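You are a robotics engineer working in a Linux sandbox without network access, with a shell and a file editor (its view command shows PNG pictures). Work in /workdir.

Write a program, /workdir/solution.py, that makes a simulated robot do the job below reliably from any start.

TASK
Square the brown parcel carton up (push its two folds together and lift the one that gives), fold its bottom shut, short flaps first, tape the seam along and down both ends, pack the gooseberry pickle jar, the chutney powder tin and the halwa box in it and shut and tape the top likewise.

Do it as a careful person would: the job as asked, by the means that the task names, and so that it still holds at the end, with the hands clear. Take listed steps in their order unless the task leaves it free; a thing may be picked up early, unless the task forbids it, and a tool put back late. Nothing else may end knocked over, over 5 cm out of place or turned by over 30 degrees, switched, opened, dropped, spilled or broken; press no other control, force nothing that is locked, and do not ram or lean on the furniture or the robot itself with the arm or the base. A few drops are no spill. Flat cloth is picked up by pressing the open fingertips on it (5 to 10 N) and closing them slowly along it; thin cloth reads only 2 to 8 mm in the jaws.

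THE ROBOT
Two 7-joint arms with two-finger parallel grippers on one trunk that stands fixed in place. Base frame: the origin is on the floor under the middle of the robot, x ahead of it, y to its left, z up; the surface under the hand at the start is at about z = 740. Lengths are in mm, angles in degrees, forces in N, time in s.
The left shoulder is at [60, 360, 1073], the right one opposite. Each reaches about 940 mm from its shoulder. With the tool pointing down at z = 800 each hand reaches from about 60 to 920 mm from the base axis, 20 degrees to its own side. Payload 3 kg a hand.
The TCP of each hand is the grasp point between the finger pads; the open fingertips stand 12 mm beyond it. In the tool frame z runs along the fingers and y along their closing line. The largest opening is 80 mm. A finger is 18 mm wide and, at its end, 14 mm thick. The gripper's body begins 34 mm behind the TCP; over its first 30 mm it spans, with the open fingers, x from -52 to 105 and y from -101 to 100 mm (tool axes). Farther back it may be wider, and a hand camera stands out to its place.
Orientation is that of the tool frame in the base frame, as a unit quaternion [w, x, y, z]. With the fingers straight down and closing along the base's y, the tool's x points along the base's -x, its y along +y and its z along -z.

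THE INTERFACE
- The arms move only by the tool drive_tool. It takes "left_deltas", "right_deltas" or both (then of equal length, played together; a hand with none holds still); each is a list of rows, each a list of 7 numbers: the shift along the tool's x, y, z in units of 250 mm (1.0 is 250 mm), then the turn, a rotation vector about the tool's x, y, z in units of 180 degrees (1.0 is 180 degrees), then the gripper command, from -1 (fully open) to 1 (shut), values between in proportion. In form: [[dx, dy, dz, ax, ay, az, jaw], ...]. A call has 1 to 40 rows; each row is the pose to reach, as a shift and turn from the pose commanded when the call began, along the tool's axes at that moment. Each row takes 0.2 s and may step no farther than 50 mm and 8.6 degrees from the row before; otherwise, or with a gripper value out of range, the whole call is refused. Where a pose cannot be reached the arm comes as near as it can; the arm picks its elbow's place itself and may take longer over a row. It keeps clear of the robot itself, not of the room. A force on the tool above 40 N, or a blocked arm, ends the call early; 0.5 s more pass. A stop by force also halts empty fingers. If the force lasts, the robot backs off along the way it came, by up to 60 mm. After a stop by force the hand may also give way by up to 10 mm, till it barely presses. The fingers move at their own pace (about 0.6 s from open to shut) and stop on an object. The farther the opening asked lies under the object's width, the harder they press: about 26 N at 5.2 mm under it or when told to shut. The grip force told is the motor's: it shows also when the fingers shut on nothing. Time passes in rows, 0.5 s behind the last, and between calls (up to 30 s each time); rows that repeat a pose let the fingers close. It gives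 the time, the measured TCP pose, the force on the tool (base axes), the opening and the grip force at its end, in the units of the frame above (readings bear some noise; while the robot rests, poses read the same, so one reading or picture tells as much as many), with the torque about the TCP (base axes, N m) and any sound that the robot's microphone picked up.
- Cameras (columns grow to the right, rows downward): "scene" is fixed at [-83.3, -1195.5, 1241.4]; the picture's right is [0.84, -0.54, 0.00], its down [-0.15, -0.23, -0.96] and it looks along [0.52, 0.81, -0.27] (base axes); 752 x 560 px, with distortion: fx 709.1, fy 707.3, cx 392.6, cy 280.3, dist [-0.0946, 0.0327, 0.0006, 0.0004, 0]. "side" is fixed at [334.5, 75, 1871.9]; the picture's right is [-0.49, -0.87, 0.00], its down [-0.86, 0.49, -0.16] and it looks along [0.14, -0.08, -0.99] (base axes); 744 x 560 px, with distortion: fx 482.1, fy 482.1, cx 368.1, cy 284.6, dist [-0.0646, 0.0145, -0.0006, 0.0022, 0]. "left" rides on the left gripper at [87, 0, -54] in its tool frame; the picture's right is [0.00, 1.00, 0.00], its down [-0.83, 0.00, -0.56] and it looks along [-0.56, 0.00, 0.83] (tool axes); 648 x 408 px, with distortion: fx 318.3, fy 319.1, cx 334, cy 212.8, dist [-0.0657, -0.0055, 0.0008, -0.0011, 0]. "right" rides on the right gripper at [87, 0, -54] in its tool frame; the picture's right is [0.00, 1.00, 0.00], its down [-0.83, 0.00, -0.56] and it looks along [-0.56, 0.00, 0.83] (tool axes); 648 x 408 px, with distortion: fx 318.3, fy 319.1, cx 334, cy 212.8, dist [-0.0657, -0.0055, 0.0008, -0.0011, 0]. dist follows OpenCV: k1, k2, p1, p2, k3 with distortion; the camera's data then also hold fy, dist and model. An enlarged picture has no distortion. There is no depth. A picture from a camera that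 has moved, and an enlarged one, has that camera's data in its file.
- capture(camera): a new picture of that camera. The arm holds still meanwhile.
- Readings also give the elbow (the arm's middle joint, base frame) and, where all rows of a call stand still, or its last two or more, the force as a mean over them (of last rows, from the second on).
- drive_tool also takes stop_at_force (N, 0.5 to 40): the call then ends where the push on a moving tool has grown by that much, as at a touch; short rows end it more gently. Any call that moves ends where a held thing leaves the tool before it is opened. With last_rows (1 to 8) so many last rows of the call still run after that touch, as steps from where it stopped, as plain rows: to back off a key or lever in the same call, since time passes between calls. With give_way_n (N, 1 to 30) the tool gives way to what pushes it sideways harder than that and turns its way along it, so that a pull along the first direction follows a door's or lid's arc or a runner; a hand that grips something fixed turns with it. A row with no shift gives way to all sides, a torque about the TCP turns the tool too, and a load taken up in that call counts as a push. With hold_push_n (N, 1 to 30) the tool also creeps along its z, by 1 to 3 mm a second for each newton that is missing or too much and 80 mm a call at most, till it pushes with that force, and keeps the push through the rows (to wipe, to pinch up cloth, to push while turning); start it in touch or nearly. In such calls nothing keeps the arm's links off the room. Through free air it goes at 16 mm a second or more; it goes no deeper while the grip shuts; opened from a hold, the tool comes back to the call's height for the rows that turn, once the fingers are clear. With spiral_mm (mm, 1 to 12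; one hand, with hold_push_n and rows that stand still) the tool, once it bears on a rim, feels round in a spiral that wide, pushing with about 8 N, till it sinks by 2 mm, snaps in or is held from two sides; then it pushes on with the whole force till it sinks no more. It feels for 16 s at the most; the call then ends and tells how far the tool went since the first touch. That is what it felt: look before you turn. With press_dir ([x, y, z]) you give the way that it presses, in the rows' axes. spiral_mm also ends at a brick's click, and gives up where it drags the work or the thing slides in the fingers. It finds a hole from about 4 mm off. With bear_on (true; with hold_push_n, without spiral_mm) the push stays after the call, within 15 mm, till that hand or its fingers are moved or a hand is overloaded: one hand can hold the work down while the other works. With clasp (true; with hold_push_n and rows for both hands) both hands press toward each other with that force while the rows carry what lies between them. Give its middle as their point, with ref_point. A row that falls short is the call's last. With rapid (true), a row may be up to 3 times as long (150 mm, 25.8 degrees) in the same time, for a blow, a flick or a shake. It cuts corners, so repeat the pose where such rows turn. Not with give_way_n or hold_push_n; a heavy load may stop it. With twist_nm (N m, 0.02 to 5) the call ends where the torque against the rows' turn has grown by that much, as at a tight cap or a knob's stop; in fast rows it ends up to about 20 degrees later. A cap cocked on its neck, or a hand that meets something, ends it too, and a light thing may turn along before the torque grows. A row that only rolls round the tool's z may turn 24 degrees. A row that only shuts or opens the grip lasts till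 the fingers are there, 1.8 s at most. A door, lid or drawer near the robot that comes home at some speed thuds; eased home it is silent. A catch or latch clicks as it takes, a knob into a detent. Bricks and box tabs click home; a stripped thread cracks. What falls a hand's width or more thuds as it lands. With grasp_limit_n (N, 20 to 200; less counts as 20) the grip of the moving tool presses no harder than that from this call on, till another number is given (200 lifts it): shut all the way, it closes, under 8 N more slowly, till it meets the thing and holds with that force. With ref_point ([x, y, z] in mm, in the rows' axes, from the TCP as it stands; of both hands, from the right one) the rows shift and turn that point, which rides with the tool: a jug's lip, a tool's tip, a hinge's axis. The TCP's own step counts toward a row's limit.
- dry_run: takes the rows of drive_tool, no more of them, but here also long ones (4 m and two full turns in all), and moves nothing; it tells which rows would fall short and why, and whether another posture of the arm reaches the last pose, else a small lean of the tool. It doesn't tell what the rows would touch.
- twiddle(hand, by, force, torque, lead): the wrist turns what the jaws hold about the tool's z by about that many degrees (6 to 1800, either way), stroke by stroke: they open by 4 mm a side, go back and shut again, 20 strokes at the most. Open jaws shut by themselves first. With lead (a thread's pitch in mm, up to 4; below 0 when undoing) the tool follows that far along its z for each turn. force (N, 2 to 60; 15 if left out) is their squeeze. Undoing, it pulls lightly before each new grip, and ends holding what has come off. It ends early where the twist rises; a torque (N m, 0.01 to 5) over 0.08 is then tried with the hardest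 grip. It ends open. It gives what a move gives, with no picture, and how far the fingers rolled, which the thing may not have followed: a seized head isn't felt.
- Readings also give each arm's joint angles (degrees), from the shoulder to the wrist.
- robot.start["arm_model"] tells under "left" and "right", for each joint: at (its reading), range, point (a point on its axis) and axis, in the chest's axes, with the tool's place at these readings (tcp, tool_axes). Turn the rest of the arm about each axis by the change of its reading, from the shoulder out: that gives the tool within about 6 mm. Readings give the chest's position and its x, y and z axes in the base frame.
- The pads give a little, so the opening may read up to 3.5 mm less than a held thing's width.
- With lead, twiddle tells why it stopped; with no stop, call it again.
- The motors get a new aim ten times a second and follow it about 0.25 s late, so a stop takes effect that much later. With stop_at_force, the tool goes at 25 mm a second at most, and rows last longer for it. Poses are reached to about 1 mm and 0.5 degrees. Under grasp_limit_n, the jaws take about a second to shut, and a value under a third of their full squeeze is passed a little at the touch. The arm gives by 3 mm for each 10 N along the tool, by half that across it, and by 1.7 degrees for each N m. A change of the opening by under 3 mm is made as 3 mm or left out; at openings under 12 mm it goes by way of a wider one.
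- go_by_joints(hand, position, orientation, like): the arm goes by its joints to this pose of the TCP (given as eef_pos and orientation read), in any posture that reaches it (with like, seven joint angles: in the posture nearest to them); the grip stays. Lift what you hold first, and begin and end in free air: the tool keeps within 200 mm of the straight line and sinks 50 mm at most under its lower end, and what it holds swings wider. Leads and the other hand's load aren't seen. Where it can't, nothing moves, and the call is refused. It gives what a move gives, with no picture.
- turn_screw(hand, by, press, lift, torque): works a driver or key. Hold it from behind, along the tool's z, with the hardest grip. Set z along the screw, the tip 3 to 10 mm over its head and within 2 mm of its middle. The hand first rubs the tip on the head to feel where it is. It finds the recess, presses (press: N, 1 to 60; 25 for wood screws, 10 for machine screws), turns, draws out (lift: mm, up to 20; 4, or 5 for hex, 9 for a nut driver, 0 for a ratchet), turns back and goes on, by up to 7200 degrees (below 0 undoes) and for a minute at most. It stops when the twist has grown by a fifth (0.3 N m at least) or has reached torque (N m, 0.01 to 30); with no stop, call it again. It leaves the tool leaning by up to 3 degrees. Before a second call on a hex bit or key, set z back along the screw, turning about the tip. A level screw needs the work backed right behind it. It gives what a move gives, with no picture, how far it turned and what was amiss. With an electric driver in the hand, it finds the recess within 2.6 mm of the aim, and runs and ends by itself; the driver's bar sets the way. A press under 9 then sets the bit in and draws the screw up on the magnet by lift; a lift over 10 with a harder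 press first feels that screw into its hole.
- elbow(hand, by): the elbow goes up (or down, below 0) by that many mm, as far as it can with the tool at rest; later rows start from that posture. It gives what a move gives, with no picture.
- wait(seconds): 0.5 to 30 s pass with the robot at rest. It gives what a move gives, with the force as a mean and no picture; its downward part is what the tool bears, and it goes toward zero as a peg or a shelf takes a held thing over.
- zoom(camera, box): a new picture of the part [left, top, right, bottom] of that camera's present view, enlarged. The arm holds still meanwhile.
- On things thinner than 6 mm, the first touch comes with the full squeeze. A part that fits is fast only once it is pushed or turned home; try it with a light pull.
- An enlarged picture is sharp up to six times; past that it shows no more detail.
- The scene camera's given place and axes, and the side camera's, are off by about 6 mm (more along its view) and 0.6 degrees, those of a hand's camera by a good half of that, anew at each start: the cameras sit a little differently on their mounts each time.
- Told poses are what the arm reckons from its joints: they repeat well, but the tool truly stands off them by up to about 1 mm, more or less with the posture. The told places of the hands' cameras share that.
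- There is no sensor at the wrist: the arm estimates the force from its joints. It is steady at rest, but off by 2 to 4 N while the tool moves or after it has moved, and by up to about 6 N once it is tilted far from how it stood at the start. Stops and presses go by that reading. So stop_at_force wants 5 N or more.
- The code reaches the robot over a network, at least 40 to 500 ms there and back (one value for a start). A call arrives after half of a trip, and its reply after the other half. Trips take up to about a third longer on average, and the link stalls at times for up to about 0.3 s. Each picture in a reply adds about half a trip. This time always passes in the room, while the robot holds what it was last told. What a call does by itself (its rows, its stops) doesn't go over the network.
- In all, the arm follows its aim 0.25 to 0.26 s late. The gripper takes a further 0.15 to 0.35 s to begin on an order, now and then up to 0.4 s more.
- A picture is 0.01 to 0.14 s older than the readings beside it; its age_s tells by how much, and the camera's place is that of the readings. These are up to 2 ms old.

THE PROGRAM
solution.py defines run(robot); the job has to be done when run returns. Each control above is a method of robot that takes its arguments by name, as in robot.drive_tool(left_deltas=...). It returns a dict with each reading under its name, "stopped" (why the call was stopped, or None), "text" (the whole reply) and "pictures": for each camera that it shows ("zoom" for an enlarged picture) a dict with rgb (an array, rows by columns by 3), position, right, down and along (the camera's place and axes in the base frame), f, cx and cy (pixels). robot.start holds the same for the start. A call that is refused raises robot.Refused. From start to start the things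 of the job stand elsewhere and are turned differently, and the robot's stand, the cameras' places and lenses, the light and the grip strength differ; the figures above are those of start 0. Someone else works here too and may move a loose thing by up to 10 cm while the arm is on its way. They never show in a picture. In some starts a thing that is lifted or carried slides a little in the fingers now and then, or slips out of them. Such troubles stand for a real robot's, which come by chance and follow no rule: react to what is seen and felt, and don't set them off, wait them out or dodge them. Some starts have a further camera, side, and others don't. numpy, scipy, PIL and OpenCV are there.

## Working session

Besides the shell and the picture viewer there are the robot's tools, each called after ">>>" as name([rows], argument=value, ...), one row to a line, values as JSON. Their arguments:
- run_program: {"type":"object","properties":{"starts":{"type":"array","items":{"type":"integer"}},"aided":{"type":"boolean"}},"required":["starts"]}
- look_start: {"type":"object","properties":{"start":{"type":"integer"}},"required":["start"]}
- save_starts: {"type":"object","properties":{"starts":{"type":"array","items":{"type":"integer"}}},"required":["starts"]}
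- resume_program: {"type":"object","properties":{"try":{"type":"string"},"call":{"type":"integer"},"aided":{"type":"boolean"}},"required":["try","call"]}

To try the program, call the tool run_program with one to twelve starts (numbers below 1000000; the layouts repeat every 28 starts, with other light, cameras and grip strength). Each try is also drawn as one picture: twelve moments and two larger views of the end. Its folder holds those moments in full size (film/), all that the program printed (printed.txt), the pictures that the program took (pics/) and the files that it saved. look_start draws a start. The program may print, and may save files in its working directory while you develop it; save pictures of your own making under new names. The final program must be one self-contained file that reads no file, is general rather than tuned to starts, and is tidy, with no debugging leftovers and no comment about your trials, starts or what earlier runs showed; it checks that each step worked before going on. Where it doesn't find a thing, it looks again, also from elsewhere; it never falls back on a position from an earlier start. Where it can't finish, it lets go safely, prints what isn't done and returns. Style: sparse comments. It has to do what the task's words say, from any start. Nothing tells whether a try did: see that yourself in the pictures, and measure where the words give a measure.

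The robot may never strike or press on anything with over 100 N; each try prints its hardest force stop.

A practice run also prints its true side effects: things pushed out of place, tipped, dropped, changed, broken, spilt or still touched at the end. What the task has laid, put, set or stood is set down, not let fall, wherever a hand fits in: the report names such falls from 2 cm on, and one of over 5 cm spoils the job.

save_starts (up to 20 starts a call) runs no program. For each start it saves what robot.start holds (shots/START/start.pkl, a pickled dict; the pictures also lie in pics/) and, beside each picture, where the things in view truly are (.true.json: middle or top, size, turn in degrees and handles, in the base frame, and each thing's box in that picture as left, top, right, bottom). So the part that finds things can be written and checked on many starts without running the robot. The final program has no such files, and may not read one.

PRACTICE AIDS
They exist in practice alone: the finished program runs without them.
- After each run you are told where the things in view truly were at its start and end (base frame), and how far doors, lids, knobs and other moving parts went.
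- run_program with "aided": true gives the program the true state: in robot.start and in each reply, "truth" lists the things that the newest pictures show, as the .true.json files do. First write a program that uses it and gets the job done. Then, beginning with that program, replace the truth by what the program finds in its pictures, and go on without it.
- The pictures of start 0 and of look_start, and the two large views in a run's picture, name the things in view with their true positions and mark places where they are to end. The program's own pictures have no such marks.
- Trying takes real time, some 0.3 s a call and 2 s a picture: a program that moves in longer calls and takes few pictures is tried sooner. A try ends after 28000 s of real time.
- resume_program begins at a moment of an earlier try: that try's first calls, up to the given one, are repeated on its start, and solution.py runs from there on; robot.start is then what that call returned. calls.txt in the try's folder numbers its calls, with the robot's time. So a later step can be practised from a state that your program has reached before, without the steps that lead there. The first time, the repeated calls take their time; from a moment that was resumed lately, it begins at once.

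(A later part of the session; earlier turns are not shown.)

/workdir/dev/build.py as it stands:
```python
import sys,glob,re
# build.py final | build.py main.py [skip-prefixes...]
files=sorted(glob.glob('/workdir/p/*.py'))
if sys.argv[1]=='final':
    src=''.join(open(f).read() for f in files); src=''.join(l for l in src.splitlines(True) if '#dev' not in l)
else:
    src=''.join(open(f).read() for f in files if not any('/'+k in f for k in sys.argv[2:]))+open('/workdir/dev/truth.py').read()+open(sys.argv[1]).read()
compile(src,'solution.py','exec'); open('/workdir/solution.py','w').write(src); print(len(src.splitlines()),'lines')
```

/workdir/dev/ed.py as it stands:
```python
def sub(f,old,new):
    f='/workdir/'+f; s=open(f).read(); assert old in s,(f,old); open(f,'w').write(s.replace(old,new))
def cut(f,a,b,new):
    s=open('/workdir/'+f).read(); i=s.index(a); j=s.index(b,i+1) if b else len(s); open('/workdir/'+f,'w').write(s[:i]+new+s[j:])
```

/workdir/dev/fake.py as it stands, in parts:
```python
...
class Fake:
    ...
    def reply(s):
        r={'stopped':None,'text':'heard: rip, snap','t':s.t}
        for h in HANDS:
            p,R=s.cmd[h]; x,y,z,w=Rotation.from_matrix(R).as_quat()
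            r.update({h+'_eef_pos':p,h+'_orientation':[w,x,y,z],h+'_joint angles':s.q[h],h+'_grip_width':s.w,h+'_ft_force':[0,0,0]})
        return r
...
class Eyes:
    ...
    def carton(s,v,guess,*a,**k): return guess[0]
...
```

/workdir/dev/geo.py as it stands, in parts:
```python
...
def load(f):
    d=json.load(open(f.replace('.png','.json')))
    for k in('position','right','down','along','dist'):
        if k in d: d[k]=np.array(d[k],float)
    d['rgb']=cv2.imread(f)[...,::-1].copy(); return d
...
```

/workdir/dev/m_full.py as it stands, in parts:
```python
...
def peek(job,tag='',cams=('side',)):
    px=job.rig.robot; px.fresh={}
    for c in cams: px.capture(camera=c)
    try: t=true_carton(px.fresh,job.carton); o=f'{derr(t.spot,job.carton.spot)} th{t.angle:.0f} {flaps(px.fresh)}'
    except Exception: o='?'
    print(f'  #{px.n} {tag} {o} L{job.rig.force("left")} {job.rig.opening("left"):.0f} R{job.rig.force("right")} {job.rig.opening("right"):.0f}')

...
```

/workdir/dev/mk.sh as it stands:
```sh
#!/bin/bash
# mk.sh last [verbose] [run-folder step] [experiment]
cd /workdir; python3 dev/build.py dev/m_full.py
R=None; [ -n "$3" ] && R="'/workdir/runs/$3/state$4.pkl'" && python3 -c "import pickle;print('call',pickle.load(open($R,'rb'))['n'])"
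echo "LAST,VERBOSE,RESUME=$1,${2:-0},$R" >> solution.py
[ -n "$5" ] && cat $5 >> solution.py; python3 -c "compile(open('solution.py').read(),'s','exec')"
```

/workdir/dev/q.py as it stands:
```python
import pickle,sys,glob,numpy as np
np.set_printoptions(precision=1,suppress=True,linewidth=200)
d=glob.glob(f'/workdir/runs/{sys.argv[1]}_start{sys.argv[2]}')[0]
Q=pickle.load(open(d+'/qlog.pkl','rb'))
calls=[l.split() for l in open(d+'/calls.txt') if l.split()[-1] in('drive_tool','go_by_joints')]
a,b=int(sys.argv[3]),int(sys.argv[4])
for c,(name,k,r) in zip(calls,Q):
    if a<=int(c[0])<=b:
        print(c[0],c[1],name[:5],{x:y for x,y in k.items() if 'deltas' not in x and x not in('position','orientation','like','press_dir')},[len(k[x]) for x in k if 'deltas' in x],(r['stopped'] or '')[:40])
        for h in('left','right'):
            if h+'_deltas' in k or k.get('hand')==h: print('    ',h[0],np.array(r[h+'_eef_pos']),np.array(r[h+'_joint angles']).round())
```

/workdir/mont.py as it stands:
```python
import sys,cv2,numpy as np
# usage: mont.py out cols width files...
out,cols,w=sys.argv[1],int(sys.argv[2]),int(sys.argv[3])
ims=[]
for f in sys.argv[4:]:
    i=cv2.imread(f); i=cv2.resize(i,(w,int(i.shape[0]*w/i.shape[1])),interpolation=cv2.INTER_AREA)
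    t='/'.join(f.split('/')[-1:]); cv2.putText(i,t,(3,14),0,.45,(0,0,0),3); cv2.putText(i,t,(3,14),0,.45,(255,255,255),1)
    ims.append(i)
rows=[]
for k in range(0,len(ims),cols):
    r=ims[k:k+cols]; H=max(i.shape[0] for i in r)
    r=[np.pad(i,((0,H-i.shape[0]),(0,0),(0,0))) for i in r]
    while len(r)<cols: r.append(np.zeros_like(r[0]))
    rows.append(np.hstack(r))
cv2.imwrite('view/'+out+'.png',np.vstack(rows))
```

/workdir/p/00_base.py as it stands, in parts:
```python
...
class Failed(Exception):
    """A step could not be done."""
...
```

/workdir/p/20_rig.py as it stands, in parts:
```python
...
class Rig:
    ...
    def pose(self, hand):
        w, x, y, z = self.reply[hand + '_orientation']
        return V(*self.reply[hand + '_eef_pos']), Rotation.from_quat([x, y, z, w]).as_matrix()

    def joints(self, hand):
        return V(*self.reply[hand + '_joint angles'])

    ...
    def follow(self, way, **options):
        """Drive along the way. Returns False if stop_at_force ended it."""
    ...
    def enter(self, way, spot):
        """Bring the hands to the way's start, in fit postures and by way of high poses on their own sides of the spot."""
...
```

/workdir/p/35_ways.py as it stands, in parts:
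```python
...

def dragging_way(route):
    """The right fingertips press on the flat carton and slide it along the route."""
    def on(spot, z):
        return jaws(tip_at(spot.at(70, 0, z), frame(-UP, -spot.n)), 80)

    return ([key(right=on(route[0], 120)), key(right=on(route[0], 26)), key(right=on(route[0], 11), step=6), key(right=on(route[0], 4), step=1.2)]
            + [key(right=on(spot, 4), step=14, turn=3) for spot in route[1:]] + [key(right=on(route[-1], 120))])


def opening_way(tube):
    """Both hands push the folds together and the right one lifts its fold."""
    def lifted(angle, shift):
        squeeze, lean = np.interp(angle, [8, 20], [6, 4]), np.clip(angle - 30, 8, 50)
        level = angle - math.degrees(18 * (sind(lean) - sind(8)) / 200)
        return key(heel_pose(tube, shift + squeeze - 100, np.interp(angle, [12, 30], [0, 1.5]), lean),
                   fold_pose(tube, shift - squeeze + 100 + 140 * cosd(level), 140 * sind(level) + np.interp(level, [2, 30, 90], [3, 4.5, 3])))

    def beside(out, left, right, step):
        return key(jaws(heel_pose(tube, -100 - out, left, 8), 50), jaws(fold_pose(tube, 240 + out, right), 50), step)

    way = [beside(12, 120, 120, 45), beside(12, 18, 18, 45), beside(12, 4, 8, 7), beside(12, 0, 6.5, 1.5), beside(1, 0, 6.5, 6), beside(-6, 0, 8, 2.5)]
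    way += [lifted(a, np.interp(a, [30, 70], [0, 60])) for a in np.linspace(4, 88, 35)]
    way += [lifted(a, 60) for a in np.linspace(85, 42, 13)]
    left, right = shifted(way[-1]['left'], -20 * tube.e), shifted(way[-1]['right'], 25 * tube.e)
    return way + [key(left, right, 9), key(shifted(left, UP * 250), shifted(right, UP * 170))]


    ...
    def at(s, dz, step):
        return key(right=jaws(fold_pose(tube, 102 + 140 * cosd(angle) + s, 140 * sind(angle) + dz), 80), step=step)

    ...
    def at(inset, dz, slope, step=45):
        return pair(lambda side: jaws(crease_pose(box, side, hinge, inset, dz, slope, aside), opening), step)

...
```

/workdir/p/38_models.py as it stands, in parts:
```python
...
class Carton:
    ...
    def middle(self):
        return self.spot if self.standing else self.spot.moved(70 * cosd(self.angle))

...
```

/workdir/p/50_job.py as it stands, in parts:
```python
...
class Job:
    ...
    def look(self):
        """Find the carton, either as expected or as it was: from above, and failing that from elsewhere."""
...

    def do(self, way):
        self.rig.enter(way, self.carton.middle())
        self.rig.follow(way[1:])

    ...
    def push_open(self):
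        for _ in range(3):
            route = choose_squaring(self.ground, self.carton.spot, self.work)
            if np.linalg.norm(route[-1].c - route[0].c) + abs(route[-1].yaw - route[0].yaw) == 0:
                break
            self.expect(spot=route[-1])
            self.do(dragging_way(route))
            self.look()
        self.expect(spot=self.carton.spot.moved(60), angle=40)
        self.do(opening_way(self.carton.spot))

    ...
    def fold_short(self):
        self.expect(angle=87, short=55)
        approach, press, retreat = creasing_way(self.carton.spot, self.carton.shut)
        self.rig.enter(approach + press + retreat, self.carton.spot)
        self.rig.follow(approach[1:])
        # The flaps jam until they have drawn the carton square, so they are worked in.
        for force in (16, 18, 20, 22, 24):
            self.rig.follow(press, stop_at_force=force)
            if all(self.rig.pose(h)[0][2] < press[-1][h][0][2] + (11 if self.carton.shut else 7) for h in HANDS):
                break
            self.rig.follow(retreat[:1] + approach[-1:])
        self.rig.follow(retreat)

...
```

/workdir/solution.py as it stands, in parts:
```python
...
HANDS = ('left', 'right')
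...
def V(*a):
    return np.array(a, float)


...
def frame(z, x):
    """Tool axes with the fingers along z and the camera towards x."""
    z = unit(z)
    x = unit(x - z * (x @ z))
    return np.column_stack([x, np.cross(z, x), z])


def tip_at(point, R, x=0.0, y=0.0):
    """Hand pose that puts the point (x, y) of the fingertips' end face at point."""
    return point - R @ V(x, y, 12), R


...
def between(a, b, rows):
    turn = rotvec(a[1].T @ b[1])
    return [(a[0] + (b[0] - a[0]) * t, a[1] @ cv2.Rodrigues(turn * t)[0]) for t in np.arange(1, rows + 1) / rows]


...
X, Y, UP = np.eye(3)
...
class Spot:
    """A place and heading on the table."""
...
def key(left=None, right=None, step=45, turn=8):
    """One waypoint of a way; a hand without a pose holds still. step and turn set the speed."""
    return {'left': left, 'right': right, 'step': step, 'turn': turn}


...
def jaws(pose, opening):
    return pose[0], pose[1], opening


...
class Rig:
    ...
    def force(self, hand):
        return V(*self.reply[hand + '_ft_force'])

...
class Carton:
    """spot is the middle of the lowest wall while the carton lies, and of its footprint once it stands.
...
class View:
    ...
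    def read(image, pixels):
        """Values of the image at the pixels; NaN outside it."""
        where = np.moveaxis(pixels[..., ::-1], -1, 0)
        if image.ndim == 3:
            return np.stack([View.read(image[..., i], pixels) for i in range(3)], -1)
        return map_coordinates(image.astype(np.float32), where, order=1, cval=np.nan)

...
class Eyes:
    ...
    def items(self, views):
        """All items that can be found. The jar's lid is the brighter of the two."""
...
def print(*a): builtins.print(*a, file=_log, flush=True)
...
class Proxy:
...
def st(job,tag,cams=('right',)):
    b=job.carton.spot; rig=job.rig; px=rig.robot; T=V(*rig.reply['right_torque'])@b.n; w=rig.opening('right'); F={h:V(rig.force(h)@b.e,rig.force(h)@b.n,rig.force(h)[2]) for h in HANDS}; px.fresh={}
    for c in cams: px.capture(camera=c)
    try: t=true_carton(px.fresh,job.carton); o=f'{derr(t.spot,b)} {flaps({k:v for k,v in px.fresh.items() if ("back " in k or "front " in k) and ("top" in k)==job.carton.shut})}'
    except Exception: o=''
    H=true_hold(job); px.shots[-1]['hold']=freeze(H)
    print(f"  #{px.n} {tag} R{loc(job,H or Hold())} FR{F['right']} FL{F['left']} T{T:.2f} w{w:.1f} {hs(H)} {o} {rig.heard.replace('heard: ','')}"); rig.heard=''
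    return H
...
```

```bash
cd /workdir && cat > /tmp/e1.py <<'E'
def push_open(self):
    self.look()
    way=opening_way(self.carton.spot); rig=self.rig
    rig.enter(way,self.carton.middle()); rig.follow(way[1:6])
    for i in range(6,41,3):
        rig.follow(way[i:i+3]); p=rig.pose('left')[0]-rig.aim['left'][0]; r=rig.pose('right')[0]-rig.aim['right'][0]
        peek(self,f'a{4+(i-4)*84/34:.0f} dL{p} dR{r} q{rig.joints("left").round()}',('right',))
    raise Failed('x')
Job.push_open=push_open
E
sed -n '1,200p' dev/truth.py | head -60; grep -n "state" dev/m_full.py | head -3; sed -n 17,27p runs/097_start56/calls.txt
```

```text
# ---- dev: truth-backed eyes
import pickle, builtins, os, sys, time, traceback
np.set_printoptions(precision=1, suppress=True, linewidth=200)
_log = open('log.txt', 'w')
def print(*a): builtins.print(*a, file=_log, flush=True)
def tdict(t): return {x['name'].replace('brown parcel ', ''): x for x in t}
def cfit(T, th=None):
    w=[x['now'] if 'back' not in n else 180-x['now'] for n,x in T.items() if 'wall' in n]
    th=w[0] if w else (th or 90); d=140*V(cosd(th),0,sind(th)); n=V(-sind(th),0,cosd(th)); A,B=V(-100,0,0),V(100,0,0)
    M={'left wall':A+d,'right wall':B,'back wall':B+d}; P,Q=[],[]
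    for e,g in(('bottom',-1),('top',1)):
        M.update({f'front {e} flap':V(0,51*g,-1.3),f'back {e} flap':d+V(0,51*g,1.9),f'left {e} flap':A+d/2+1.7*n+V(0,47*g,0),f'right {e} flap':B+d/2-1.7*n+V(0,47*g,0)})
    for k,v in M.items():
        if 'carton '+k in T:
            x=T['carton '+k]; P.append(v); Q.append(x['pivot'])
            if 'wall' in k: P.append(v+V(0,-100,0)); Q.append(V(*x['pivot'])+100*V(*x['axis']))
    if 'carton' in T: P.append(V(0,0,-1.3)); Q.append(T['carton']['centre'])
    P,Q=np.array(P,float),np.array(Q,float)
    R=Rotation.align_vectors(Q-Q.mean(0),P-P.mean(0))[0].as_matrix()
    return Q.mean(0)-R@P.mean(0),R,th
def flaps(T): return ' '.join(f"{''.join(w[0] for w in n.split()[1:3])}={x['now']:.0f}" for n,x in sorted(T.items()) if 'now' in x and 'wall' not in n)
def true_carton(T, guess):
    o,R,th=cfit(T,guess.angle); yaw=azimuth(R[:,0])%360; standing=abs(R[2,1])>.7
    mid=o+R@V(70*cosd(th),0,70*sind(th))
    c=mid if standing or R[2,2]<0 else o
    end='top' if guess.shut else 'bottom'
    f=lambda names,d:float(np.mean([T[f'carton {n} {end} flap']['now'] for n in names if f'carton {n} {end} flap' in T] or [d]))
    return dataclasses.replace(guess,spot=Spot(c[0],c[1],yaw),angle=th,standing=standing,short=f(('left','right'),guess.short),long=f(('front','back'),guess.long))
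def sp(s): return f'({s.c[0]:.1f},{s.c[1]:.1f},{s.yaw:.1f})'
def cs(c): return f'{sp(c.spot)} th{c.angle:.0f} {"up" if c.standing else "ly"} s{c.short:.0f} l{c.long:.0f}'
def true_ground(ground,T,edge):
    P=ground.points(); ground.table=ground.distance((P[...,0]>edge)&(P[...,1]>-770)&(P[...,1]<520))
    g=T['blue tape gun']; gun=Spot(*g['centre'][:2],g['yaw']); ground.mark('gun',58,gun_outlines(gun))
    b=T['food board']; ground.mark('board',8,[rectangle(Spot(*b['centre'][:2],b['yaw']),(-55,55),(-135,135))])
    far=P[...,0]>edge+np.where(P[...,1]<-200,385,420)
    ground.things['far']=130,ground.distance(far); ground.things['high']=270,ground.distance(far&(P[...,1]<-200))+80
    items={}
    for n in ITEMS:
        x=T[n]; s=Spot(*x['centre'][:2],x['yaw']); items[n]=Item(s,x['foot_top_z'][1]-740,x['size'][1])
        ground.mark(n,items[n].top,[rectangle(s,(-40,40),(-20,20)) if 'box' in n else circle(s.c,27.5)])
    return gun,items
68:                             rig=freeze({k:getattr(job.rig,k) for k in('aim','load')})),open(f'state{i}.pkl','wb'))
101:    pickle.dump(dict(step=step,n=rig.robot.n,start=freeze(rig.robot.start),mounts=job.eyes.mounts,job=freeze({k:v for k,v in job.__dict__.items() if k not in('rig','eyes','views')}),rig=freeze({k:getattr(rig,k) for k in('aim','load')})),open(f'state{name}.pkl','wb'))
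17 20.4 s capture
18 25.7 s dry_run
19 30.2 s drive_tool
20 37.0 s drive_tool
21 37.1 s dry_run
22 40.3 s drive_tool
23 41.3 s wait
24 41.4 s capture
25 41.5 s capture
26 46.4 s dry_run
27 53.0 s drive_tool
```

```bash
cd /workdir && python3 - <<'E'
exec(open('dev/ed.py').read())
cut('p/35_ways.py','def dragging_way','def opening_way','''def dragging_way(route):
    """The right fingertips press on the flat carton and slide it along the route: (approach, slide, retreat)."""
    def on(spot, z, step=45, turn=8):
        return key(right=jaws(tip_at(spot.at(70, 0, z), frame(-UP, -spot.n)), 80), step=step, turn=turn)

    return ([on(route[0], 120), on(route[0], 26), on(route[0], 14, 4)],
            [on(spot, 14, 14, 3) for spot in route[:1] * 8 + route], [on(route[-1], 120)])


''')
sub('p/50_job.py',"""            self.do(dragging_way(route))
""","""            approach, slide, retreat = dragging_way(route)
            self.do(approach, slide + retreat)
            self.rig.follow(slide, hold_push_n=15)
            self.rig.follow(retreat)
""")
sub('p/50_job.py',"""    def do(self, way):
        self.rig.enter(way, self.carton.middle())
""","""    def do(self, way, sequel=()):
        \"\"\"Follow the way, in postures that also suit its sequel.\"\"\"
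        self.rig.enter([*way, *sequel], self.carton.middle())
""")
sub('p/50_job.py',"""        self.rig.enter(approach + press + retreat, self.carton.spot)
        self.rig.follow(approach[1:])
""","""        self.do(approach, press + retreat)
""")
E
cat > /tmp/e1.py <<'E'
def do2(self,way,sequel=()):
    rig=self.rig
    if len(way)<50: return DO(self,way,sequel)
    rig.enter(way,self.carton.middle()); rig.follow(way[1:6])
    for i in range(6,41,3):
        rig.follow(way[i:i+3]); p=rig.pose('left')[0]-rig.aim['left'][0]; r=rig.pose('right')[0]-rig.aim['right'][0]
        peek(self,f'a{4+(i-4)*84/34:.0f} dL{p} dR{r} q{rig.joints("left").round()}',('right',))
    raise Failed('x')
DO=Job.do; Job.do=do2
E
dev/mk.sh 1 1 097_start56 1 /tmp/e1.py; echo "NOTES=0" >> solution.py
```

```text
1866 lines
call 17
```

>>> resume_program(try="097_start56", call=17, aided=true)

```text
start 56: the program ran to its end; ended at 130 s after 72 calls; force stops 1, the hardest at 40 N; side effects: parcel right is still touched; parcel left is still touched; picture: runs/098_start56/film.png
truly, at the start (base frame, mm): brown parcel carton middle [439.0, -9.0, 742.0], turned -83.0 degrees; gooseberry pickle jar middle [520.0, 349.0, 782.0], turned -154.0 degrees; brown parcel carton inside top [394.0, -14.0, 813.0], turned -83.0 degrees; chutney powder tin middle [560.0, 269.0, 783.0], turned -154.0 degrees; halwa box middle [600.0, 188.0, 778.0], turned -154.0 degrees; brown parcel carton back top flap middle [542.0, -137.0, 751.0], turned to 0.0 degrees (shut 90.0, open 0.0); brown parcel carton right top flap middle [542.0, -167.0, 744.0], turned to -0.0 degrees (shut 90.0, open 0.0); carton leaflet middle [834.0, -346.0, 873.0], turned -101.0 degrees; food board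 middle [560.0, 269.0, 744.0], turned -154.0 degrees; blue tape gun middle [518.0, -354.0, 769.0], turned 17.0 degrees; brown parcel carton back wall middle [456.0, -147.0, 751.0], turned to 178.0 degrees (shut 90.0, open 0.0); brown parcel carton right wall middle [460.0, -178.0, 744.0], turned to 2.0 degrees (shut 90.0, open 0.0); brown parcel carton front top flap middle [524.0, 2.0, 742.0], turned to 0.0 degrees (shut 90.0, open 0.0); brown parcel carton left top flap middle [517.0, 32.0, 748.0], turned to 0.0 degrees (shut 90.0, open 0.0); yellow school t-shirt middle [829.0, 70.0, 775.0], its own corners (two of the hem, then the upper outer ends) [[748.0, 75.0, 742.0], [824.0, 93.0, 741.0], [845.0, -28.0, 741.0], [768.0, 143.0, 743.0]], the middle of its top edge [921.0, 17.0, 742.0], 17% lying open; brown parcel carton right bottom flap middle [378.0, -188.0, 744.0], turned to -0.0 degrees (shut 90.0, open 0.0)
truly, at the end (base frame, mm): brown parcel carton middle [466.0, -51.0, 747.0], turned -84.0 degrees; gooseberry pickle jar middle [520.0, 349.0, 782.0], turned -154.0 degrees; brown parcel carton inside top [421.0, -52.0, 819.0], turned -84.0 degrees; chutney powder tin middle [560.0, 269.0, 783.0], turned -154.0 degrees; halwa box middle [600.0, 188.0, 778.0], turned -154.0 degrees; brown parcel carton left wall middle [456.0, 46.0, 814.0], turned to 83.8 degrees (shut 90.0, open 0.0); brown parcel carton right wall middle [477.0, -156.0, 824.0], turned to 83.8 degrees (shut 90.0, open 0.0); brown parcel carton left bottom flap middle [374.0, 38.0, 814.0], turned to 0.1 degrees (shut 90.0, open 0.0); brown parcel carton left top flap middle [538.0, 55.0, 814.0], turned to 0.0 degrees (shut 90.0, open 0.0); brown parcel carton right bottom flap middle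 [395.0, -164.0, 824.0], turned to -0.1 degrees (shut 90.0, open 0.0); brown parcel carton right top flap middle [559.0, -148.0, 824.0], turned to -0.1 degrees (shut 90.0, open 0.0); brown parcel carton back wall middle [467.0, -58.0, 891.0], turned to 96.2 degrees (shut 90.0, open 0.0); brown parcel carton back bottom flap middle [381.0, -67.0, 891.0], turned to 0.1 degrees (shut 90.0, open 0.0); brown parcel carton back top flap middle [553.0, -50.0, 891.0], turned to 0.0 degrees (shut 90.0, open 0.0); brown parcel carton front bottom flap middle [380.0, -60.0, 748.0], turned to 1.0 degrees (shut 90.0, open 0.0); brown parcel carton front top flap middle [552.0, -42.0, 747.0], turned to 0.2 degrees (shut 90.0, open 0.0)
truly, parts that move: brown parcel carton back top flap turns from 90 (shut) to 0 (open) degrees: 0 at the start, 0 to 0 on the way, 0 at the end; brown parcel carton right top flap turns from 90 (shut) to 0 (open) degrees: -0 at the start, -0.1 to -0 on the way, -0.1 at the end; brown parcel carton back wall turns from 90 (shut) to 0 (open) degrees: 178 at the start, 96.2 to 178 on the way, 96.2 at the end; brown parcel carton right wall turns from 90 (shut) to 0 (open) degrees: 2 at the start, 2 to 83.8 on the way, 83.8 at the end; brown parcel carton front top flap turns from 90 (shut) to 0 (open) degrees: 0 at the start, 0 to 0.2 on the way, 0.2 at the end; brown parcel carton left top flap turns from 90 (shut) to 0 (open) degrees: 0 at the start, 0 to 0 on the way, 0 at the end; brown parcel carton right bottom flap turns from 90 (shut) to 0 (open) degrees: -0 at the start, -0.1 to -0 on the way, -0.1 at the end; brown parcel carton back bottom flap turns from 90 (shut) to 0 (open) degrees: 0 at the start, 0 to 0.1 on the way, 0.1 at the end
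```

```bash
cd /workdir && cut -c1-260 runs/098_start56/log.txt | grep -v "drive  3 .*R\[.*\] 50  $" | head -50; python3 dev/q.py 098 56 19 24
```

```text
== 1 push the carton open #17 t0 real0
   #19 t29 drive  19 L[ 0.1 -0.1 -0.7] 80 R[-0.4 -0.8 -0.3] 80  
   #20 t30 drive  6 L[ 0.5 -0.2 -0.9] 80 R[0.8 0.4 0.9] 80  
   #21 t35 drive  21 L[ 0.6 -1.  -0.7] 80 R[-3.1 -3.6 12.7] 80  
   #22 t37 drive  3 L[ 0.6 -0.8 -1.2] 80 R[-0.1  0.  -0.9] 80  
   #24 t40 drive  13 L[-0.1 -0.6  0.3] 80 R[0.5 0.3 0. ] 80  
  #27 fit (454.6,8.7,276.2) th2 ly s4 l0 q1.00 from(-1.2,0.6,-0.2)
   #29 t52 drive  30 L[ 1.3 -0.4 -0.4] 50 R[-0.6  0.2  0.9] 50  
   #30 t56 drive  13 L[-1.6 15.4  2.2] 50 R[  1.3 -15.   -0.4] 50  
  #32 a9 dL[0.4 5.5 0.4] dR[ 1.  -5.3  0.5] q[ 30.  26.   6. 144.  32.   6.  99.] (0.0,2.5,0.0) th10 bb=0 bt=0 fb=0 lb=0 lt=0 rb=-0 rt=-0 L[-1.4 14.1  2.2] 50 R[  1.7 -12.7   0.1] 50
  #34 a16 dL[0.5 4.3 0. ] dR[ 1.5 -4.   0.7] q[ 29.  26.   6. 144.  32.   6.  99.] (0.3,2.6,0.1) th17 bb=0 bt=0 fb=0 lb=0 lt=0 rb=-0 rt=-0 L[-1.6 11.4  1.4] 50 R[  1.5 -11.6   1.2] 50
  #36 a24 dL[ 0.5  3.7 -0.6] dR[ 1.2 -3.1  1.2] q[ 29.  26.   6. 144.  32.   6.  99.] (0.3,2.7,0.0) th25 bb=0 bt=0 fb=0 lb=0 lt=0 rb=-0 rt=-0 L[-1.2 11.5 -0.4] 50 R[  0.6 -10.2   2.1] 50
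  #38 a31 dL[ 0.1  4.  -1.1] dR[ 1.3 -2.5  1.4] q[ 30.  26.   6. 144.  32.   6. 100.] (2.1,2.3,0.1) th32 bb=0 bt=0 fb=0 ft=0 lb=0 lt=0 rb=-0 rt=-0 L[-0.5 10.3 -1.6] 50 R[ 0.4 -8.4  3.6] 50
  #40 a39 dL[ 0.2  3.9 -1. ] dR[ 0.9 -2.3  2.1] q[ 30.  27.   7. 143.  33.   6. 100.] (13.6,2.1,0.2) th40 bb=0 bt=0 fb=0 ft=0 lb=0 lt=0 rb=-0 rt=-0 L[-0.3 10.4 -1.6] 50 R[ 0.2 -9.3  4.6] 50
  #42 a46 dL[ 0.5  3.1 -1.2] dR[ 1.1 -1.9  2.7] q[ 11.  30.  25. 143.  40.   0.  88.] (25.6,2.4,0.2) th48 bb=0 bt=0 fb=0 ft=0 lb=0 lt=0 rb=-0 rt=-0 L[-0.8  8.9 -2.4] 50 R[-1.1 -8.4  4.2] 50
  #44 a53 dL[ 0.7  2.2 -0.5] dR[ 0.9 -1.7  2.3] q[ -8.  37.  42. 143.  41.  -7.  80.] (36.8,2.5,0.1) th56 bb=0 bt=0 fb=0 ft=0 lb=0 lt=0 rb=-0 rt=-0 L[-0.7  6.7 -2.1] 50 R[ 0.3 -7.8  5.8] 50
   #45 t66 drive  3 L[0.5 0.7 0.8] 50 R[ 0.1 -3.1  1.5] 50  stopped in row 3 (left hand): the force on the tool passed its limit at 40 N (the readings
Interrupted: stopped in row 3 (left hand): the force on the tool passed its limit at 40 N (the readings are from after the stop); the commanded pose is now the measured one
   #46 t68 drive  6 L[ 1.5 -1.  -0.9] 64 R[ 0.  -0.6  0.7] 64  
   #47 t70 drive  8 L[ 0.3 -0.7 -0.5] 64 R[-0.6  1.2 -0.7] 64  
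   #49 t76 drive  26 L[ 0.   0.3 -0.3] 64 R[-1.   0.4 -0.7] 64  
  #52 fit (459.8,-24.3,277.7) th17 ly s1 l3 q0.94 from(26.6,-2.3,-1.4)
   #54 t86 drive  19 L[ 0.1 -0.1  0.2] 64 R[-0.6 -1.   0.4] 80  
   #55 t88 drive  6 L[ 0.5 -0.4 -0.5] 64 R[ 0.9 -0.6  1. ] 80  
   #56 t93 drive  21 L[ 0.5 -0.3 -0.4] 64 R[ 1.9 -6.  14.9] 80  
   #57 t95 drive  3 L[ 0.9 -0.2 -0.6] 64 R[-1.2 -0.1 -0.7] 80  
   #59 t98 drive  13 L[ 0.9 -0.3 -0.2] 64 R[-1.2 -1.4 -0.1] 80  
  #62 fit (455.7,13.8,276.1) th5 ly s3 l1 q0.98 from(3.7,-1.1,-0.1)
   #64 t111 drive  30 L[ 1.2 -0.2  0.5] 50 R[-0.4 -0.8 -2.2] 50  
   #65 t114 drive  13 L[-1.9 16.2  1.1] 50 R[  1.1 -14.3   1.2] 50  
  #67 a9 dL[1.3 5.  0.4] dR[-0.  -3.9  0.9] q[-94. -39. 134. 138.  81.  32.  68.] (0.5,3.5,-0.1) th14 bb=0 bt=0 fb=0 lb=0 lt=0 rb=-0 rt=-0 L[-0.3 14.   0.9] 50 R[  2.2 -15.4   0.9] 50
  #69 a16 dL[ 0.8  3.1 -0.2] dR[-0.1 -2.3  0.8] q[-94. -39. 134. 138.  81.  31.  68.] (1.5,2.7,0.0) th22 bb=0 fb=0 ft=0 lb=0 lt=0 rb=-0 rt=-0 L[-0.2 11.1  1.2] 50 R[  0.6 -10.    2.2] 50
  #71 a24 dL[ 0.6  1.7 -0.4] dR[-0.3 -0.9  1.2] q[-94. -39. 134. 138.  81.  31.  68.] (2.4,2.7,0.1) th30 bb=0 bt=0 fb=0 ft=0 lb=0 lt=0 rb=-0 rt=-0 L[ 0.3  7.1 -0.7] 50 R[-1.2 -5.7  2.2] 50
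  #73 a31 dL[ 1.5  0.5 -0.3] dR[-0.4 -0.5  1.3] q[-94. -39. 134. 138.  81.  32.  68.] (6.1,2.9,-0.1) th39 bb=0 bt=0 fb=0 ft=0 lb=0 lt=0 rb=-0 rt=-0 L[-0.1  5.2 -0.5] 50 R[ 0.7 -4.7  1.3] 50
  #75 a39 dL[1.1 1.8 0.1] dR[ 0.2 -1.9  0.2] q[-94. -39. 135. 137.  83.  32.  67.] (16.6,3.0,-0.0) th42 bb=0 bt=0 fb=0 ft=0 lb=0 lt=0 rb=-0 rt=-0 L[-0.9  8.8  0.3] 50 R[ 2.  -8.4  1.6] 50
  #77 a46 dL[ 1.4  1.2 -0. ] dR[-0.4 -1.1  0.4] q[-98. -37. 138. 136.  92.  33.  57.] (28.1,2.9,0.1) th50 bb=0 bt=0 fb=0 ft=0 lb=0 lt=0 rb=-0 rt=-0 L[ 0.6  5.7 -2. ] 50 R[ 0.1 -4.7  0. ] 50
  #79 a53 dL[ 1.   0.4 -0.7] dR[-0.6 -0.4  0.2] q[-100.  -36.  139.  136.  100.   37.   49.] (40.6,2.8,0.1) th58 bb=0 bt=0 fb=0 ft=0 lb=0 lt=0 rb=-0 rt=-0 L[ 0.1  3.4 -1.7] 50 R[ 0.  -3.9  1.8] 50
  #81 a61 dL[ 1.3 -0.4  1.2] dR[-0.4 -0.   1.2] q[-103.  -36.  139.  136.  108.   42.   41.] (51.0,3.0,0.1) th63 bb=0 bt=0 fb=1 ft=0 lb=0 lt=0 rb=-0 rt=-0 L[0.4 3.4 2. ] 50 R[ 0.8 -2.3  0.7] 50
  #83 a68 dL[ 1.5 -0.3  0.6] dR[-0.3  0.3  0.8] q[-106.  -36.  141.  136.  113.   48.   35.] (62.3,2.9,0.1) th69 bb=0 bt=0 fb=1 ft=0 lb=0 lt=0 rb=-0 rt=-0 L[-0.1  3.2  1.4] 50 R[ 0.  -3.   0.9] 50
  #85 a76 dL[ 0.6 -0.8  1.3] dR[-0.6  1.2  1.2] q[-109.  -37.  142.  137.  118.   56.   29.] (66.3,3.3,0.0) th76 bb=0 bt=0 fb=1 ft=0 lb=0 lt=0 rb=-0 rt=-0 L[0.4 0.8 0.3] 50 R[-0.7 -3.1  0.5] 50
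  #87 a83 dL[0.1 0.  0.6] dR[-0.8  0.   1. ] q[-111.  -37.  142.  138.  120.   62.   26.] (66.6,2.8,-0.2) th83 bb=0 bt=0 fb=1 ft=0 lb=0 lt=0 rb=-0 rt=-0 L[-0.4  2.7  0.8] 50 R[-0.1 -4.4  0.1] 50
  #89 a90 dL[0.6 1.7 0.5] dR[-0.3 -0.5  0.7] q[-112.  -38.  142.  138.  120.   63.   26.] (65.3,3.5,-0.4) th84 bb=0 bt=0 fb=1 ft=0 lb=0 lt=0 rb=-0 rt=-0 L[-1.4  5.4 -0.7] 50 R[ 1.2 -6.8  2.2] 50
Traceback (most recent call last):
  File "solution.py", line 1830, in run
    print(f'== {i} {name} #{px.n} t{px.t:.0f} real{time.time()-t0:.0f}'); job.perform(step,test)
                                                                          ~~~~~~~~~~~^^^^^^^^^^^
  File "solution.py", line 1441, in perform
    action()
    ~~~~~~^^
  File "solution.py", line 1514, in push_open
19 28.7 drive {} [13, 13] 
     l [ 379.9  130.9 1216.5] [ 34. -30.   1. 127.   1.  83. -55.]
     r [ 380.  -250.7 1215.6] [ 26. -40.  -5. 134.  -3.  86. -68.]
20 30.5 drive {} [30, 30] 
     l [442.  130.6 873.1] [  2.   4.  28. 151.  12.  21. 115.]
     r [ 483.1 -250.4  872.5] [ -8.   4.  22. 150.  -2.  27. 100.]
21 35.3 drive {} [13, 13] 
     l [443.7 118.5 753.5] [ 30.  26.   6. 144.  32.   6.  99.]
     r [ 482.  -238.4  760.4] [ 15.  23.   0. 146.  -2.  10. 102.]
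22 36.8 drive {} [3, 3] 
     l [443.6 118.3 753.5] [ 30.  26.   6. 144.  32.   6.  99.]
     r [ 481.8 -236.6  777.6] [ 15.  20.   1. 147.  -2.  13. 102.]
24 40.0 drive {} [3, 3] 
     l [443.6 118.3 753.5] [ 29.  26.   6. 144.  32.   6.  99.]
     r [ 482.  -232.6  795.9] [ 16.  17.   1. 148.  -2.  15. 102.]
```

```bash
cd /workdir && cat > /tmp/e2.py <<'E'
def run(robot):
    px=Proxy(robot,44); st=pickle.load(open('/workdir/runs/097_start56/state1.pkl','rb')); px.start=dict(st['start'],**{k:v for k,v in robot.start.items() if k not in('arm_model',)})
    job=Job(px); rig=job.rig; job.carton=Carton(Spot(454.6,8.7,276.2)); way=opening_way(job.carton.spot)
    for h in HANDS: rig.aim[h]=jaws(way[26][h],50)
    for i in range(27,33):
        for t in (.5,1):
            k=key(*[between(way[i-1][h],way[i][h],2)[int(t*2)-1] for h in HANDS])
            try: rig.follow([k])
            except Blocked as e: print(e); return
            p=rig.pose('left')[0]-rig.aim['left'][0]
            print(i,t,p,rig.joints('left').round(),rig.force('left'),V(*rig.reply['left_torque']),V(*rig.reply['left_elbow']),rig.force('right'))
        if i in(27,29): px.capture(camera='scene'); px.capture(camera='side')
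E
dev/mk.sh 1 0 "" "" /tmp/e2.py; echo "NOTES=0" >> solution.py; sed -n 42,46p runs/098_start56/calls.txt
```

```text
1866 lines
42 63.4 s capture
43 64.6 s drive_tool
44 64.7 s capture
45 65.9 s drive_tool
46 68.1 s drive_tool
```

>>> resume_program(try="098_start56", call=44)

```text
start 56: the program ran to its end; ended at 75 s after 16 calls; force stops 0; side effects: parcel is still touched; parcel right is still touched; parcel back is still touched; parcel left is still touched; picture: runs/099_start56/film.png
truly, at the start (base frame, mm): brown parcel carton middle [439.0, -9.0, 742.0], turned -83.0 degrees; gooseberry pickle jar middle [520.0, 349.0, 782.0], turned -154.0 degrees; brown parcel carton inside top [394.0, -14.0, 813.0], turned -83.0 degrees; chutney powder tin middle [560.0, 269.0, 783.0], turned -154.0 degrees; halwa box middle [600.0, 188.0, 778.0], turned -154.0 degrees; brown parcel carton back top flap middle [542.0, -137.0, 751.0], turned to 0.0 degrees (shut 90.0, open 0.0); brown parcel carton right top flap middle [542.0, -167.0, 744.0], turned to -0.0 degrees (shut 90.0, open 0.0); carton leaflet middle [834.0, -346.0, 873.0], turned -101.0 degrees; food board middle [560.0, 269.0, 744.0], turned -154.0 degrees; blue tape gun middle [518.0, -354.0, 769.0], turned 17.0 degrees; brown parcel carton back wall middle [456.0, -147.0, 751.0], turned to 178.0 degrees (shut 90.0, open 0.0); brown parcel carton right wall middle [460.0, -178.0, 744.0], turned to 2.0 degrees (shut 90.0, open 0.0); brown parcel carton front top flap middle [524.0, 2.0, 742.0], turned to 0.0 degrees (shut 90.0, open 0.0); brown parcel carton left top flap middle [517.0, 32.0, 748.0], turned to 0.0 degrees (shut 90.0, open 0.0); yellow school t-shirt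 middle [829.0, 70.0, 775.0], its own corners (two of the hem, then the upper outer ends) [[748.0, 75.0, 742.0], [824.0, 93.0, 741.0], [845.0, -28.0, 741.0], [768.0, 143.0, 743.0]], the middle of its top edge [921.0, 17.0, 742.0], 17% lying open; brown parcel carton right bottom flap middle [378.0, -188.0, 744.0], turned to -0.0 degrees (shut 90.0, open 0.0)
truly, at the end (base frame, mm): brown parcel carton middle [464.0, -51.0, 747.0], turned -84.0 degrees; gooseberry pickle jar middle [520.0, 349.0, 782.0], turned -154.0 degrees; brown parcel carton inside top [420.0, -59.0, 819.0], turned -84.0 degrees; chutney powder tin middle [560.0, 269.0, 783.0], turned -154.0 degrees; halwa box middle [600.0, 188.0, 778.0], turned -154.0 degrees; brown parcel carton left wall middle [455.0, 25.0, 820.0], turned to 71.2 degrees (shut 90.0, open 0.0); brown parcel carton right wall middle [477.0, -178.0, 808.0], turned to 71.3 degrees (shut 90.0, open 0.0); brown parcel carton back wall middle [469.0, -102.0, 881.0], turned to 108.8 degrees (shut 90.0, open 0.0); brown parcel carton left bottom flap middle [373.0, 16.0, 820.0], turned to 0.0 degrees (shut 90.0, open 0.0); brown parcel carton left top flap middle [537.0, 33.0, 820.0], turned to 0.0 degrees (shut 90.0, open 0.0); brown parcel carton right bottom flap middle [395.0, -186.0, 808.0], turned to -0.0 degrees (shut 90.0, open 0.0); brown parcel carton right top flap middle [559.0, -168.0, 808.0], turned to -0.0 degrees (shut 90.0, open 0.0); brown parcel carton back bottom flap middle [383.0, -112.0, 881.0], turned to 0.0 degrees (shut 90.0, open 0.0); brown parcel carton back top flap middle [555.0, -93.0, 881.0], turned to 0.0 degrees (shut 90.0, open 0.0); brown parcel carton front bottom flap middle [378.0, -60.0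, 747.0], turned to 0.0 degrees (shut 90.0, open 0.0); brown parcel carton front top flap middle [549.0, -41.0, 747.0], turned to 0.0 degrees (shut 90.0, open 0.0)
truly, parts that move: brown parcel carton back top flap turns from 90 (shut) to 0 (open) degrees: 0 at the start, 0 to 0 on the way, 0 at the end; brown parcel carton right top flap turns from 90 (shut) to 0 (open) degrees: -0 at the start, -0 to -0 on the way, -0 at the end; brown parcel carton back wall turns from 90 (shut) to 0 (open) degrees: 178 at the start, 108.8 to 178 on the way, 108.8 at the end; brown parcel carton right wall turns from 90 (shut) to 0 (open) degrees: 2 at the start, 2 to 71.3 on the way, 71.3 at the end; brown parcel carton front top flap turns from 90 (shut) to 0 (open) degrees: 0 at the start, 0 to 0 on the way, 0 at the end; brown parcel carton left top flap turns from 90 (shut) to 0 (open) degrees: 0 at the start, 0 to 0 on the way, 0 at the end; brown parcel carton right bottom flap turns from 90 (shut) to 0 (open) degrees: -0 at the start, -0 to -0 on the way, -0 at the end; brown parcel carton left wall turns from 90 (shut) to 0 (open) degrees: 2 at the start, 2 to 71.2 on the way, 71.2 at the end
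```

```bash
cd /workdir && cut -c1-200 runs/099_start56/log.txt; ls runs/099_start56/pics | tail -8; python3 mont.py a 2 750 $(ls runs/099_start56/pics/*_s*.png | tail -2)
```

```text
27 0.5 [ 1.   2.2 -0.8] [-11.  39.  44. 143.  41.  -8.  79.] [-0.3  5.6 -2. ] [-0.2 -0.  -0.1] [ 309.9  348.1 1282.9] [ 2.1 -2.7  3.6]
27 1 [ 0.7  2.3 -0.8] [-12.  40.  46. 143.  40.  -9.  79.] [ 0.1  5.5 -2. ] [-0.2  0.1 -0. ] [ 313.9  355.  1277.9] [ 0.4 -5.7  6.2]
28 0.5 [ 0.4  2.2 -0.9] [-15.  42.  48. 143.  40. -10.  78.] [ 0.   4.7 -1.4] [-0.  0. -0.] [ 319.1  366.1 1271.8] [-0.3 -5.   5.6]
28 1 [ 0.4  2.5 -0.7] [-18.  44.  50. 143.  39. -11.  77.] [-0.1  5.3 -1.4] [-0.1  0.1 -0.3] [ 324.   376.9 1265. ] [-1.  -6.1  6.4]
29 0.5 [ 0.8  1.9 -1. ] [-19.  45.  51. 143.  38. -12.  76.] [ 1.   3.3 -1.6] [-0.1  0.1 -0.1] [ 327.9  384.9 1257.9] [-2.7 -6.1  7. ]
29 1 [ 0.6  1.5 -0.7] [-21.  47.  52. 143.  37. -12.  76.] [ 0.4  3.4 -1.7] [ 0.   0.2 -0.1] [ 329.8  392.  1253. ] [-0.7 -5.5  6.2]
30 0.5 [ 0.7  2.2 -0.9] [-23.  49.  54. 143.  36. -13.  75.] [ 1.1  5.  -2. ] [-0.   0.1 -0.1] [ 334.   403.1 1244.9] [ 0.1 -4.6  4.7]
30 1 [ 1.   1.8 -0.8] [-24.  50.  55. 143.  35. -14.  75.] [ 0.2  4.1 -1.9] [0.1 0.  0. ] [ 336.9  411.  1238. ] [-1.2 -4.6  5.5]
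31 0.5 [ 0.9  1.8 -0.7] [-26.  52.  56. 143.  34. -15.  74.] [ 0.   3.2 -2.3] [-0.1 -0.1  0. ] [ 340.1  418.  1231.9] [ 0.1 -4.2  3.7]
31 1 [ 0.8  1.8 -1.3] [-27.  54.  56. 143.  33. -15.  73.] [ 1.5  3.1 -2.1] [-0.1 -0.1 -0.1] [ 341.8  427.1 1222.9] [ 0.2 -2.9  2.8]
32 0.5 [ 0.7  1.5 -0.4] [-28.  55.  57. 144.  32. -16.  73.] [ 0.6  3.7 -2.1] [-0.1 -0.  -0.1] [ 344.1  434.  1216.2] [ 0.4 -3.6  4. ]
32 1 [0.9 1.  0. ] [-29.  57.  58. 144.  31. -16.  72.] [ 0.   2.6 -1.6] [-0.  -0.  -0.1] [ 346.1  440.9 1208.9] [ 0.3 -3.4  2. ]
058_scene.json
058_scene.png
059_side.json
059_side.png
064_scene.json
064_scene.png
065_side.json
065_side.png
```

View /workdir/view/a.png

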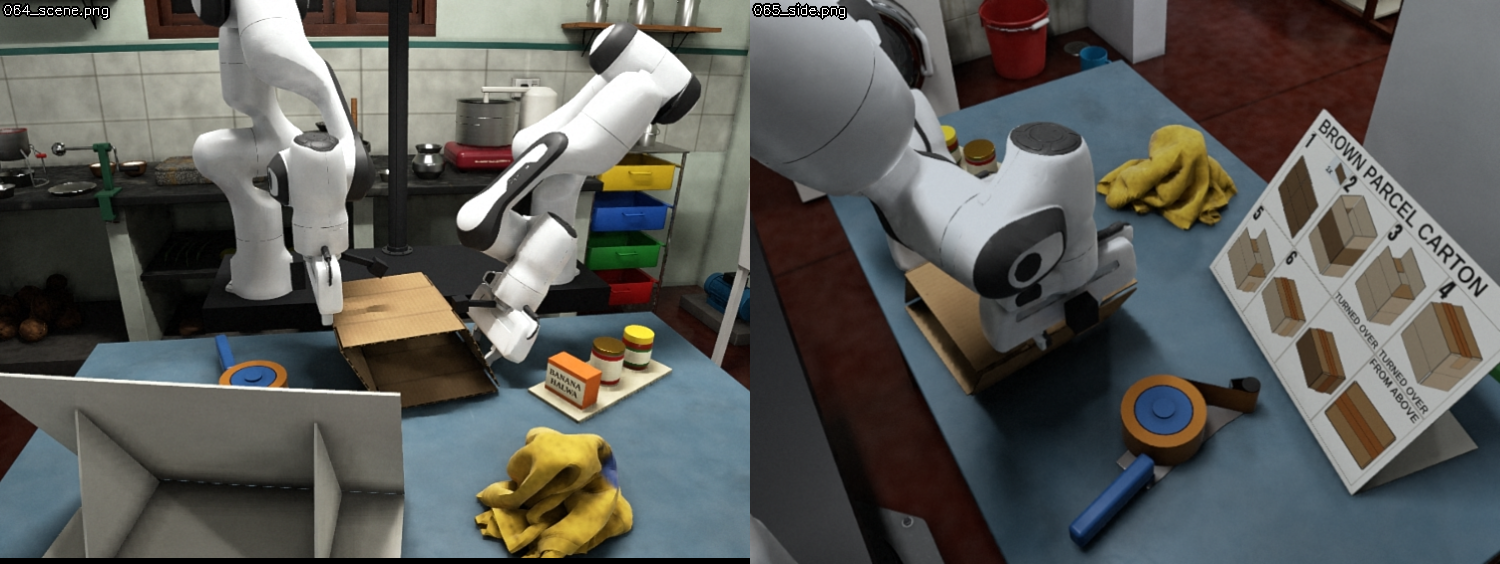

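```bash
cd /workdir && cat > /tmp/e1.py <<'E'
def do2(self,way,sequel=()):
    rig=self.rig
    rig.enter(way,self.carton.middle()); rig.follow(way[1:3])
    for i in range(3,24,3):
        p=rig.pose('left')[0]-rig.aim['left'][0]; r=rig.pose('right')[0]-rig.aim['right'][0]
        peek(self,f'i{i} dL{p} dR{r}',('scene',))
        rig.follow(way[i:i+3])
    raise Failed('x')
DO=Job.do; Job.do=do2
E
dev/mk.sh 2 0 097_start56 2 /tmp/e1.py; echo "NOTES=0" >> solution.py
```

```text
1866 lines
call 52
```

>>> resume_program(try="097_start56", call=52, aided=true)

```text
start 56: the program ran to its end; ended at 143 s after 17 calls; force stops 1, the hardest at 40 N; side effects: parcel right is still touched; parcel back is still touched; parcel left is still touched; picture: runs/100_start56/film.png
truly, at the start (base frame, mm): brown parcel carton middle [439.0, -9.0, 742.0], turned -83.0 degrees; gooseberry pickle jar middle [520.0, 349.0, 782.0], turned -154.0 degrees; brown parcel carton inside top [394.0, -14.0, 813.0], turned -83.0 degrees; chutney powder tin middle [560.0, 269.0, 783.0], turned -154.0 degrees; halwa box middle [600.0, 188.0, 778.0], turned -154.0 degrees; brown parcel carton back top flap middle [542.0, -137.0, 751.0], turned to 0.0 degrees (shut 90.0, open 0.0); brown parcel carton right top flap middle [542.0, -167.0, 744.0], turned to -0.0 degrees (shut 90.0, open 0.0); carton leaflet middle [834.0, -346.0, 873.0], turned -101.0 degrees; food board middle [560.0, 269.0, 744.0], turned -154.0 degrees; blue tape gun middle [518.0, -354.0, 769.0], turned 17.0 degrees; brown parcel carton back wall middle [456.0, -147.0, 751.0], turned to 178.0 degrees (shut 90.0, open 0.0); brown parcel carton right wall middle [460.0, -178.0, 744.0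], turned to 2.0 degrees (shut 90.0, open 0.0); brown parcel carton front top flap middle [524.0, 2.0, 742.0], turned to 0.0 degrees (shut 90.0, open 0.0); brown parcel carton left top flap middle [517.0, 32.0, 748.0], turned to 0.0 degrees (shut 90.0, open 0.0); yellow school t-shirt middle [829.0, 70.0, 775.0], its own corners (two of the hem, then the upper outer ends) [[748.0, 75.0, 742.0], [824.0, 93.0, 741.0], [845.0, -28.0, 741.0], [768.0, 143.0, 743.0]], the middle of its top edge [921.0, 17.0, 742.0], 17% lying open; brown parcel carton right bottom flap middle [378.0, -188.0, 744.0], turned to -0.0 degrees (shut 90.0, open 0.0)
truly, at the end (base frame, mm): brown parcel carton middle [472.0, -126.0, 742.0], turned -84.0 degrees; gooseberry pickle jar middle [520.0, 349.0, 782.0], turned -154.0 degrees; brown parcel carton inside top [428.0, -131.0, 814.0], turned -84.0 degrees; chutney powder tin middle [560.0, 269.0, 783.0], turned -154.0 degrees; halwa box middle [600.0, 188.0, 778.0], turned -154.0 degrees; brown parcel carton left wall middle [462.0, -31.0, 814.0], turned to 84.8 degrees (shut 90.0, open 0.0); brown parcel carton right wall middle [484.0, -234.0, 813.0], turned to 84.8 degrees (shut 90.0, open 0.0); brown parcel carton back wall middle [474.0, -139.0, 885.0], turned to 95.2 degrees (shut 90.0, open 0.0); brown parcel carton left bottom flap middle [380.0, -39.0, 814.0], turned to -0.8 degrees (shut 90.0, open 0.0); brown parcel carton left top flap middle [544.0, -22.0, 814.0], turned to -0.7 degrees (shut 90.0, open 0.0); brown parcel carton right bottom flap middle [402.0, -242.0, 813.0], turned to 0.3 degrees (shut 90.0, open 0.0); brown parcel carton right top flap middle [566.0, -225.0, 813.0], turned to 0.1 degrees (shut 90.0, open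 0.0); brown parcel carton back bottom flap middle [388.0, -148.0, 885.0], turned to 0.1 degrees (shut 90.0, open 0.0); brown parcel carton back top flap middle [559.0, -130.0, 885.0], turned to 0.3 degrees (shut 90.0, open 0.0); brown parcel carton front bottom flap middle [386.0, -135.0, 742.0], turned to 0.8 degrees (shut 90.0, open 0.0); brown parcel carton front top flap middle [558.0, -117.0, 742.0], turned to 1.1 degrees (shut 90.0, open 0.0)
truly, parts that move: brown parcel carton back top flap turns from 90 (shut) to 0 (open) degrees: 0 at the start, 0 to 0.7 on the way, 0.3 at the end; brown parcel carton right top flap turns from 90 (shut) to 0 (open) degrees: -0 at the start, -0 to 0.4 on the way, 0.1 at the end; brown parcel carton back wall turns from 90 (shut) to 0 (open) degrees: 178 at the start, 95.2 to 178 on the way, 95.2 at the end; brown parcel carton right wall turns from 90 (shut) to 0 (open) degrees: 2 at the start, 2 to 84.8 on the way, 84.8 at the end; brown parcel carton front top flap turns from 90 (shut) to 0 (open) degrees: 0 at the start, 0 to 1.1 on the way, 1.1 at the end; brown parcel carton left top flap turns from 90 (shut) to 0 (open) degrees: 0 at the start, -0.7 to 0 on the way, -0.7 at the end; brown parcel carton right bottom flap turns from 90 (shut) to 0 (open) degrees: -0 at the start, -0 to 0.5 on the way, 0.3 at the end; brown parcel carton left wall turns from 90 (shut) to 0 (open) degrees: 2 at the start, 2 to 84.8 on the way, 84.8 at the end
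```

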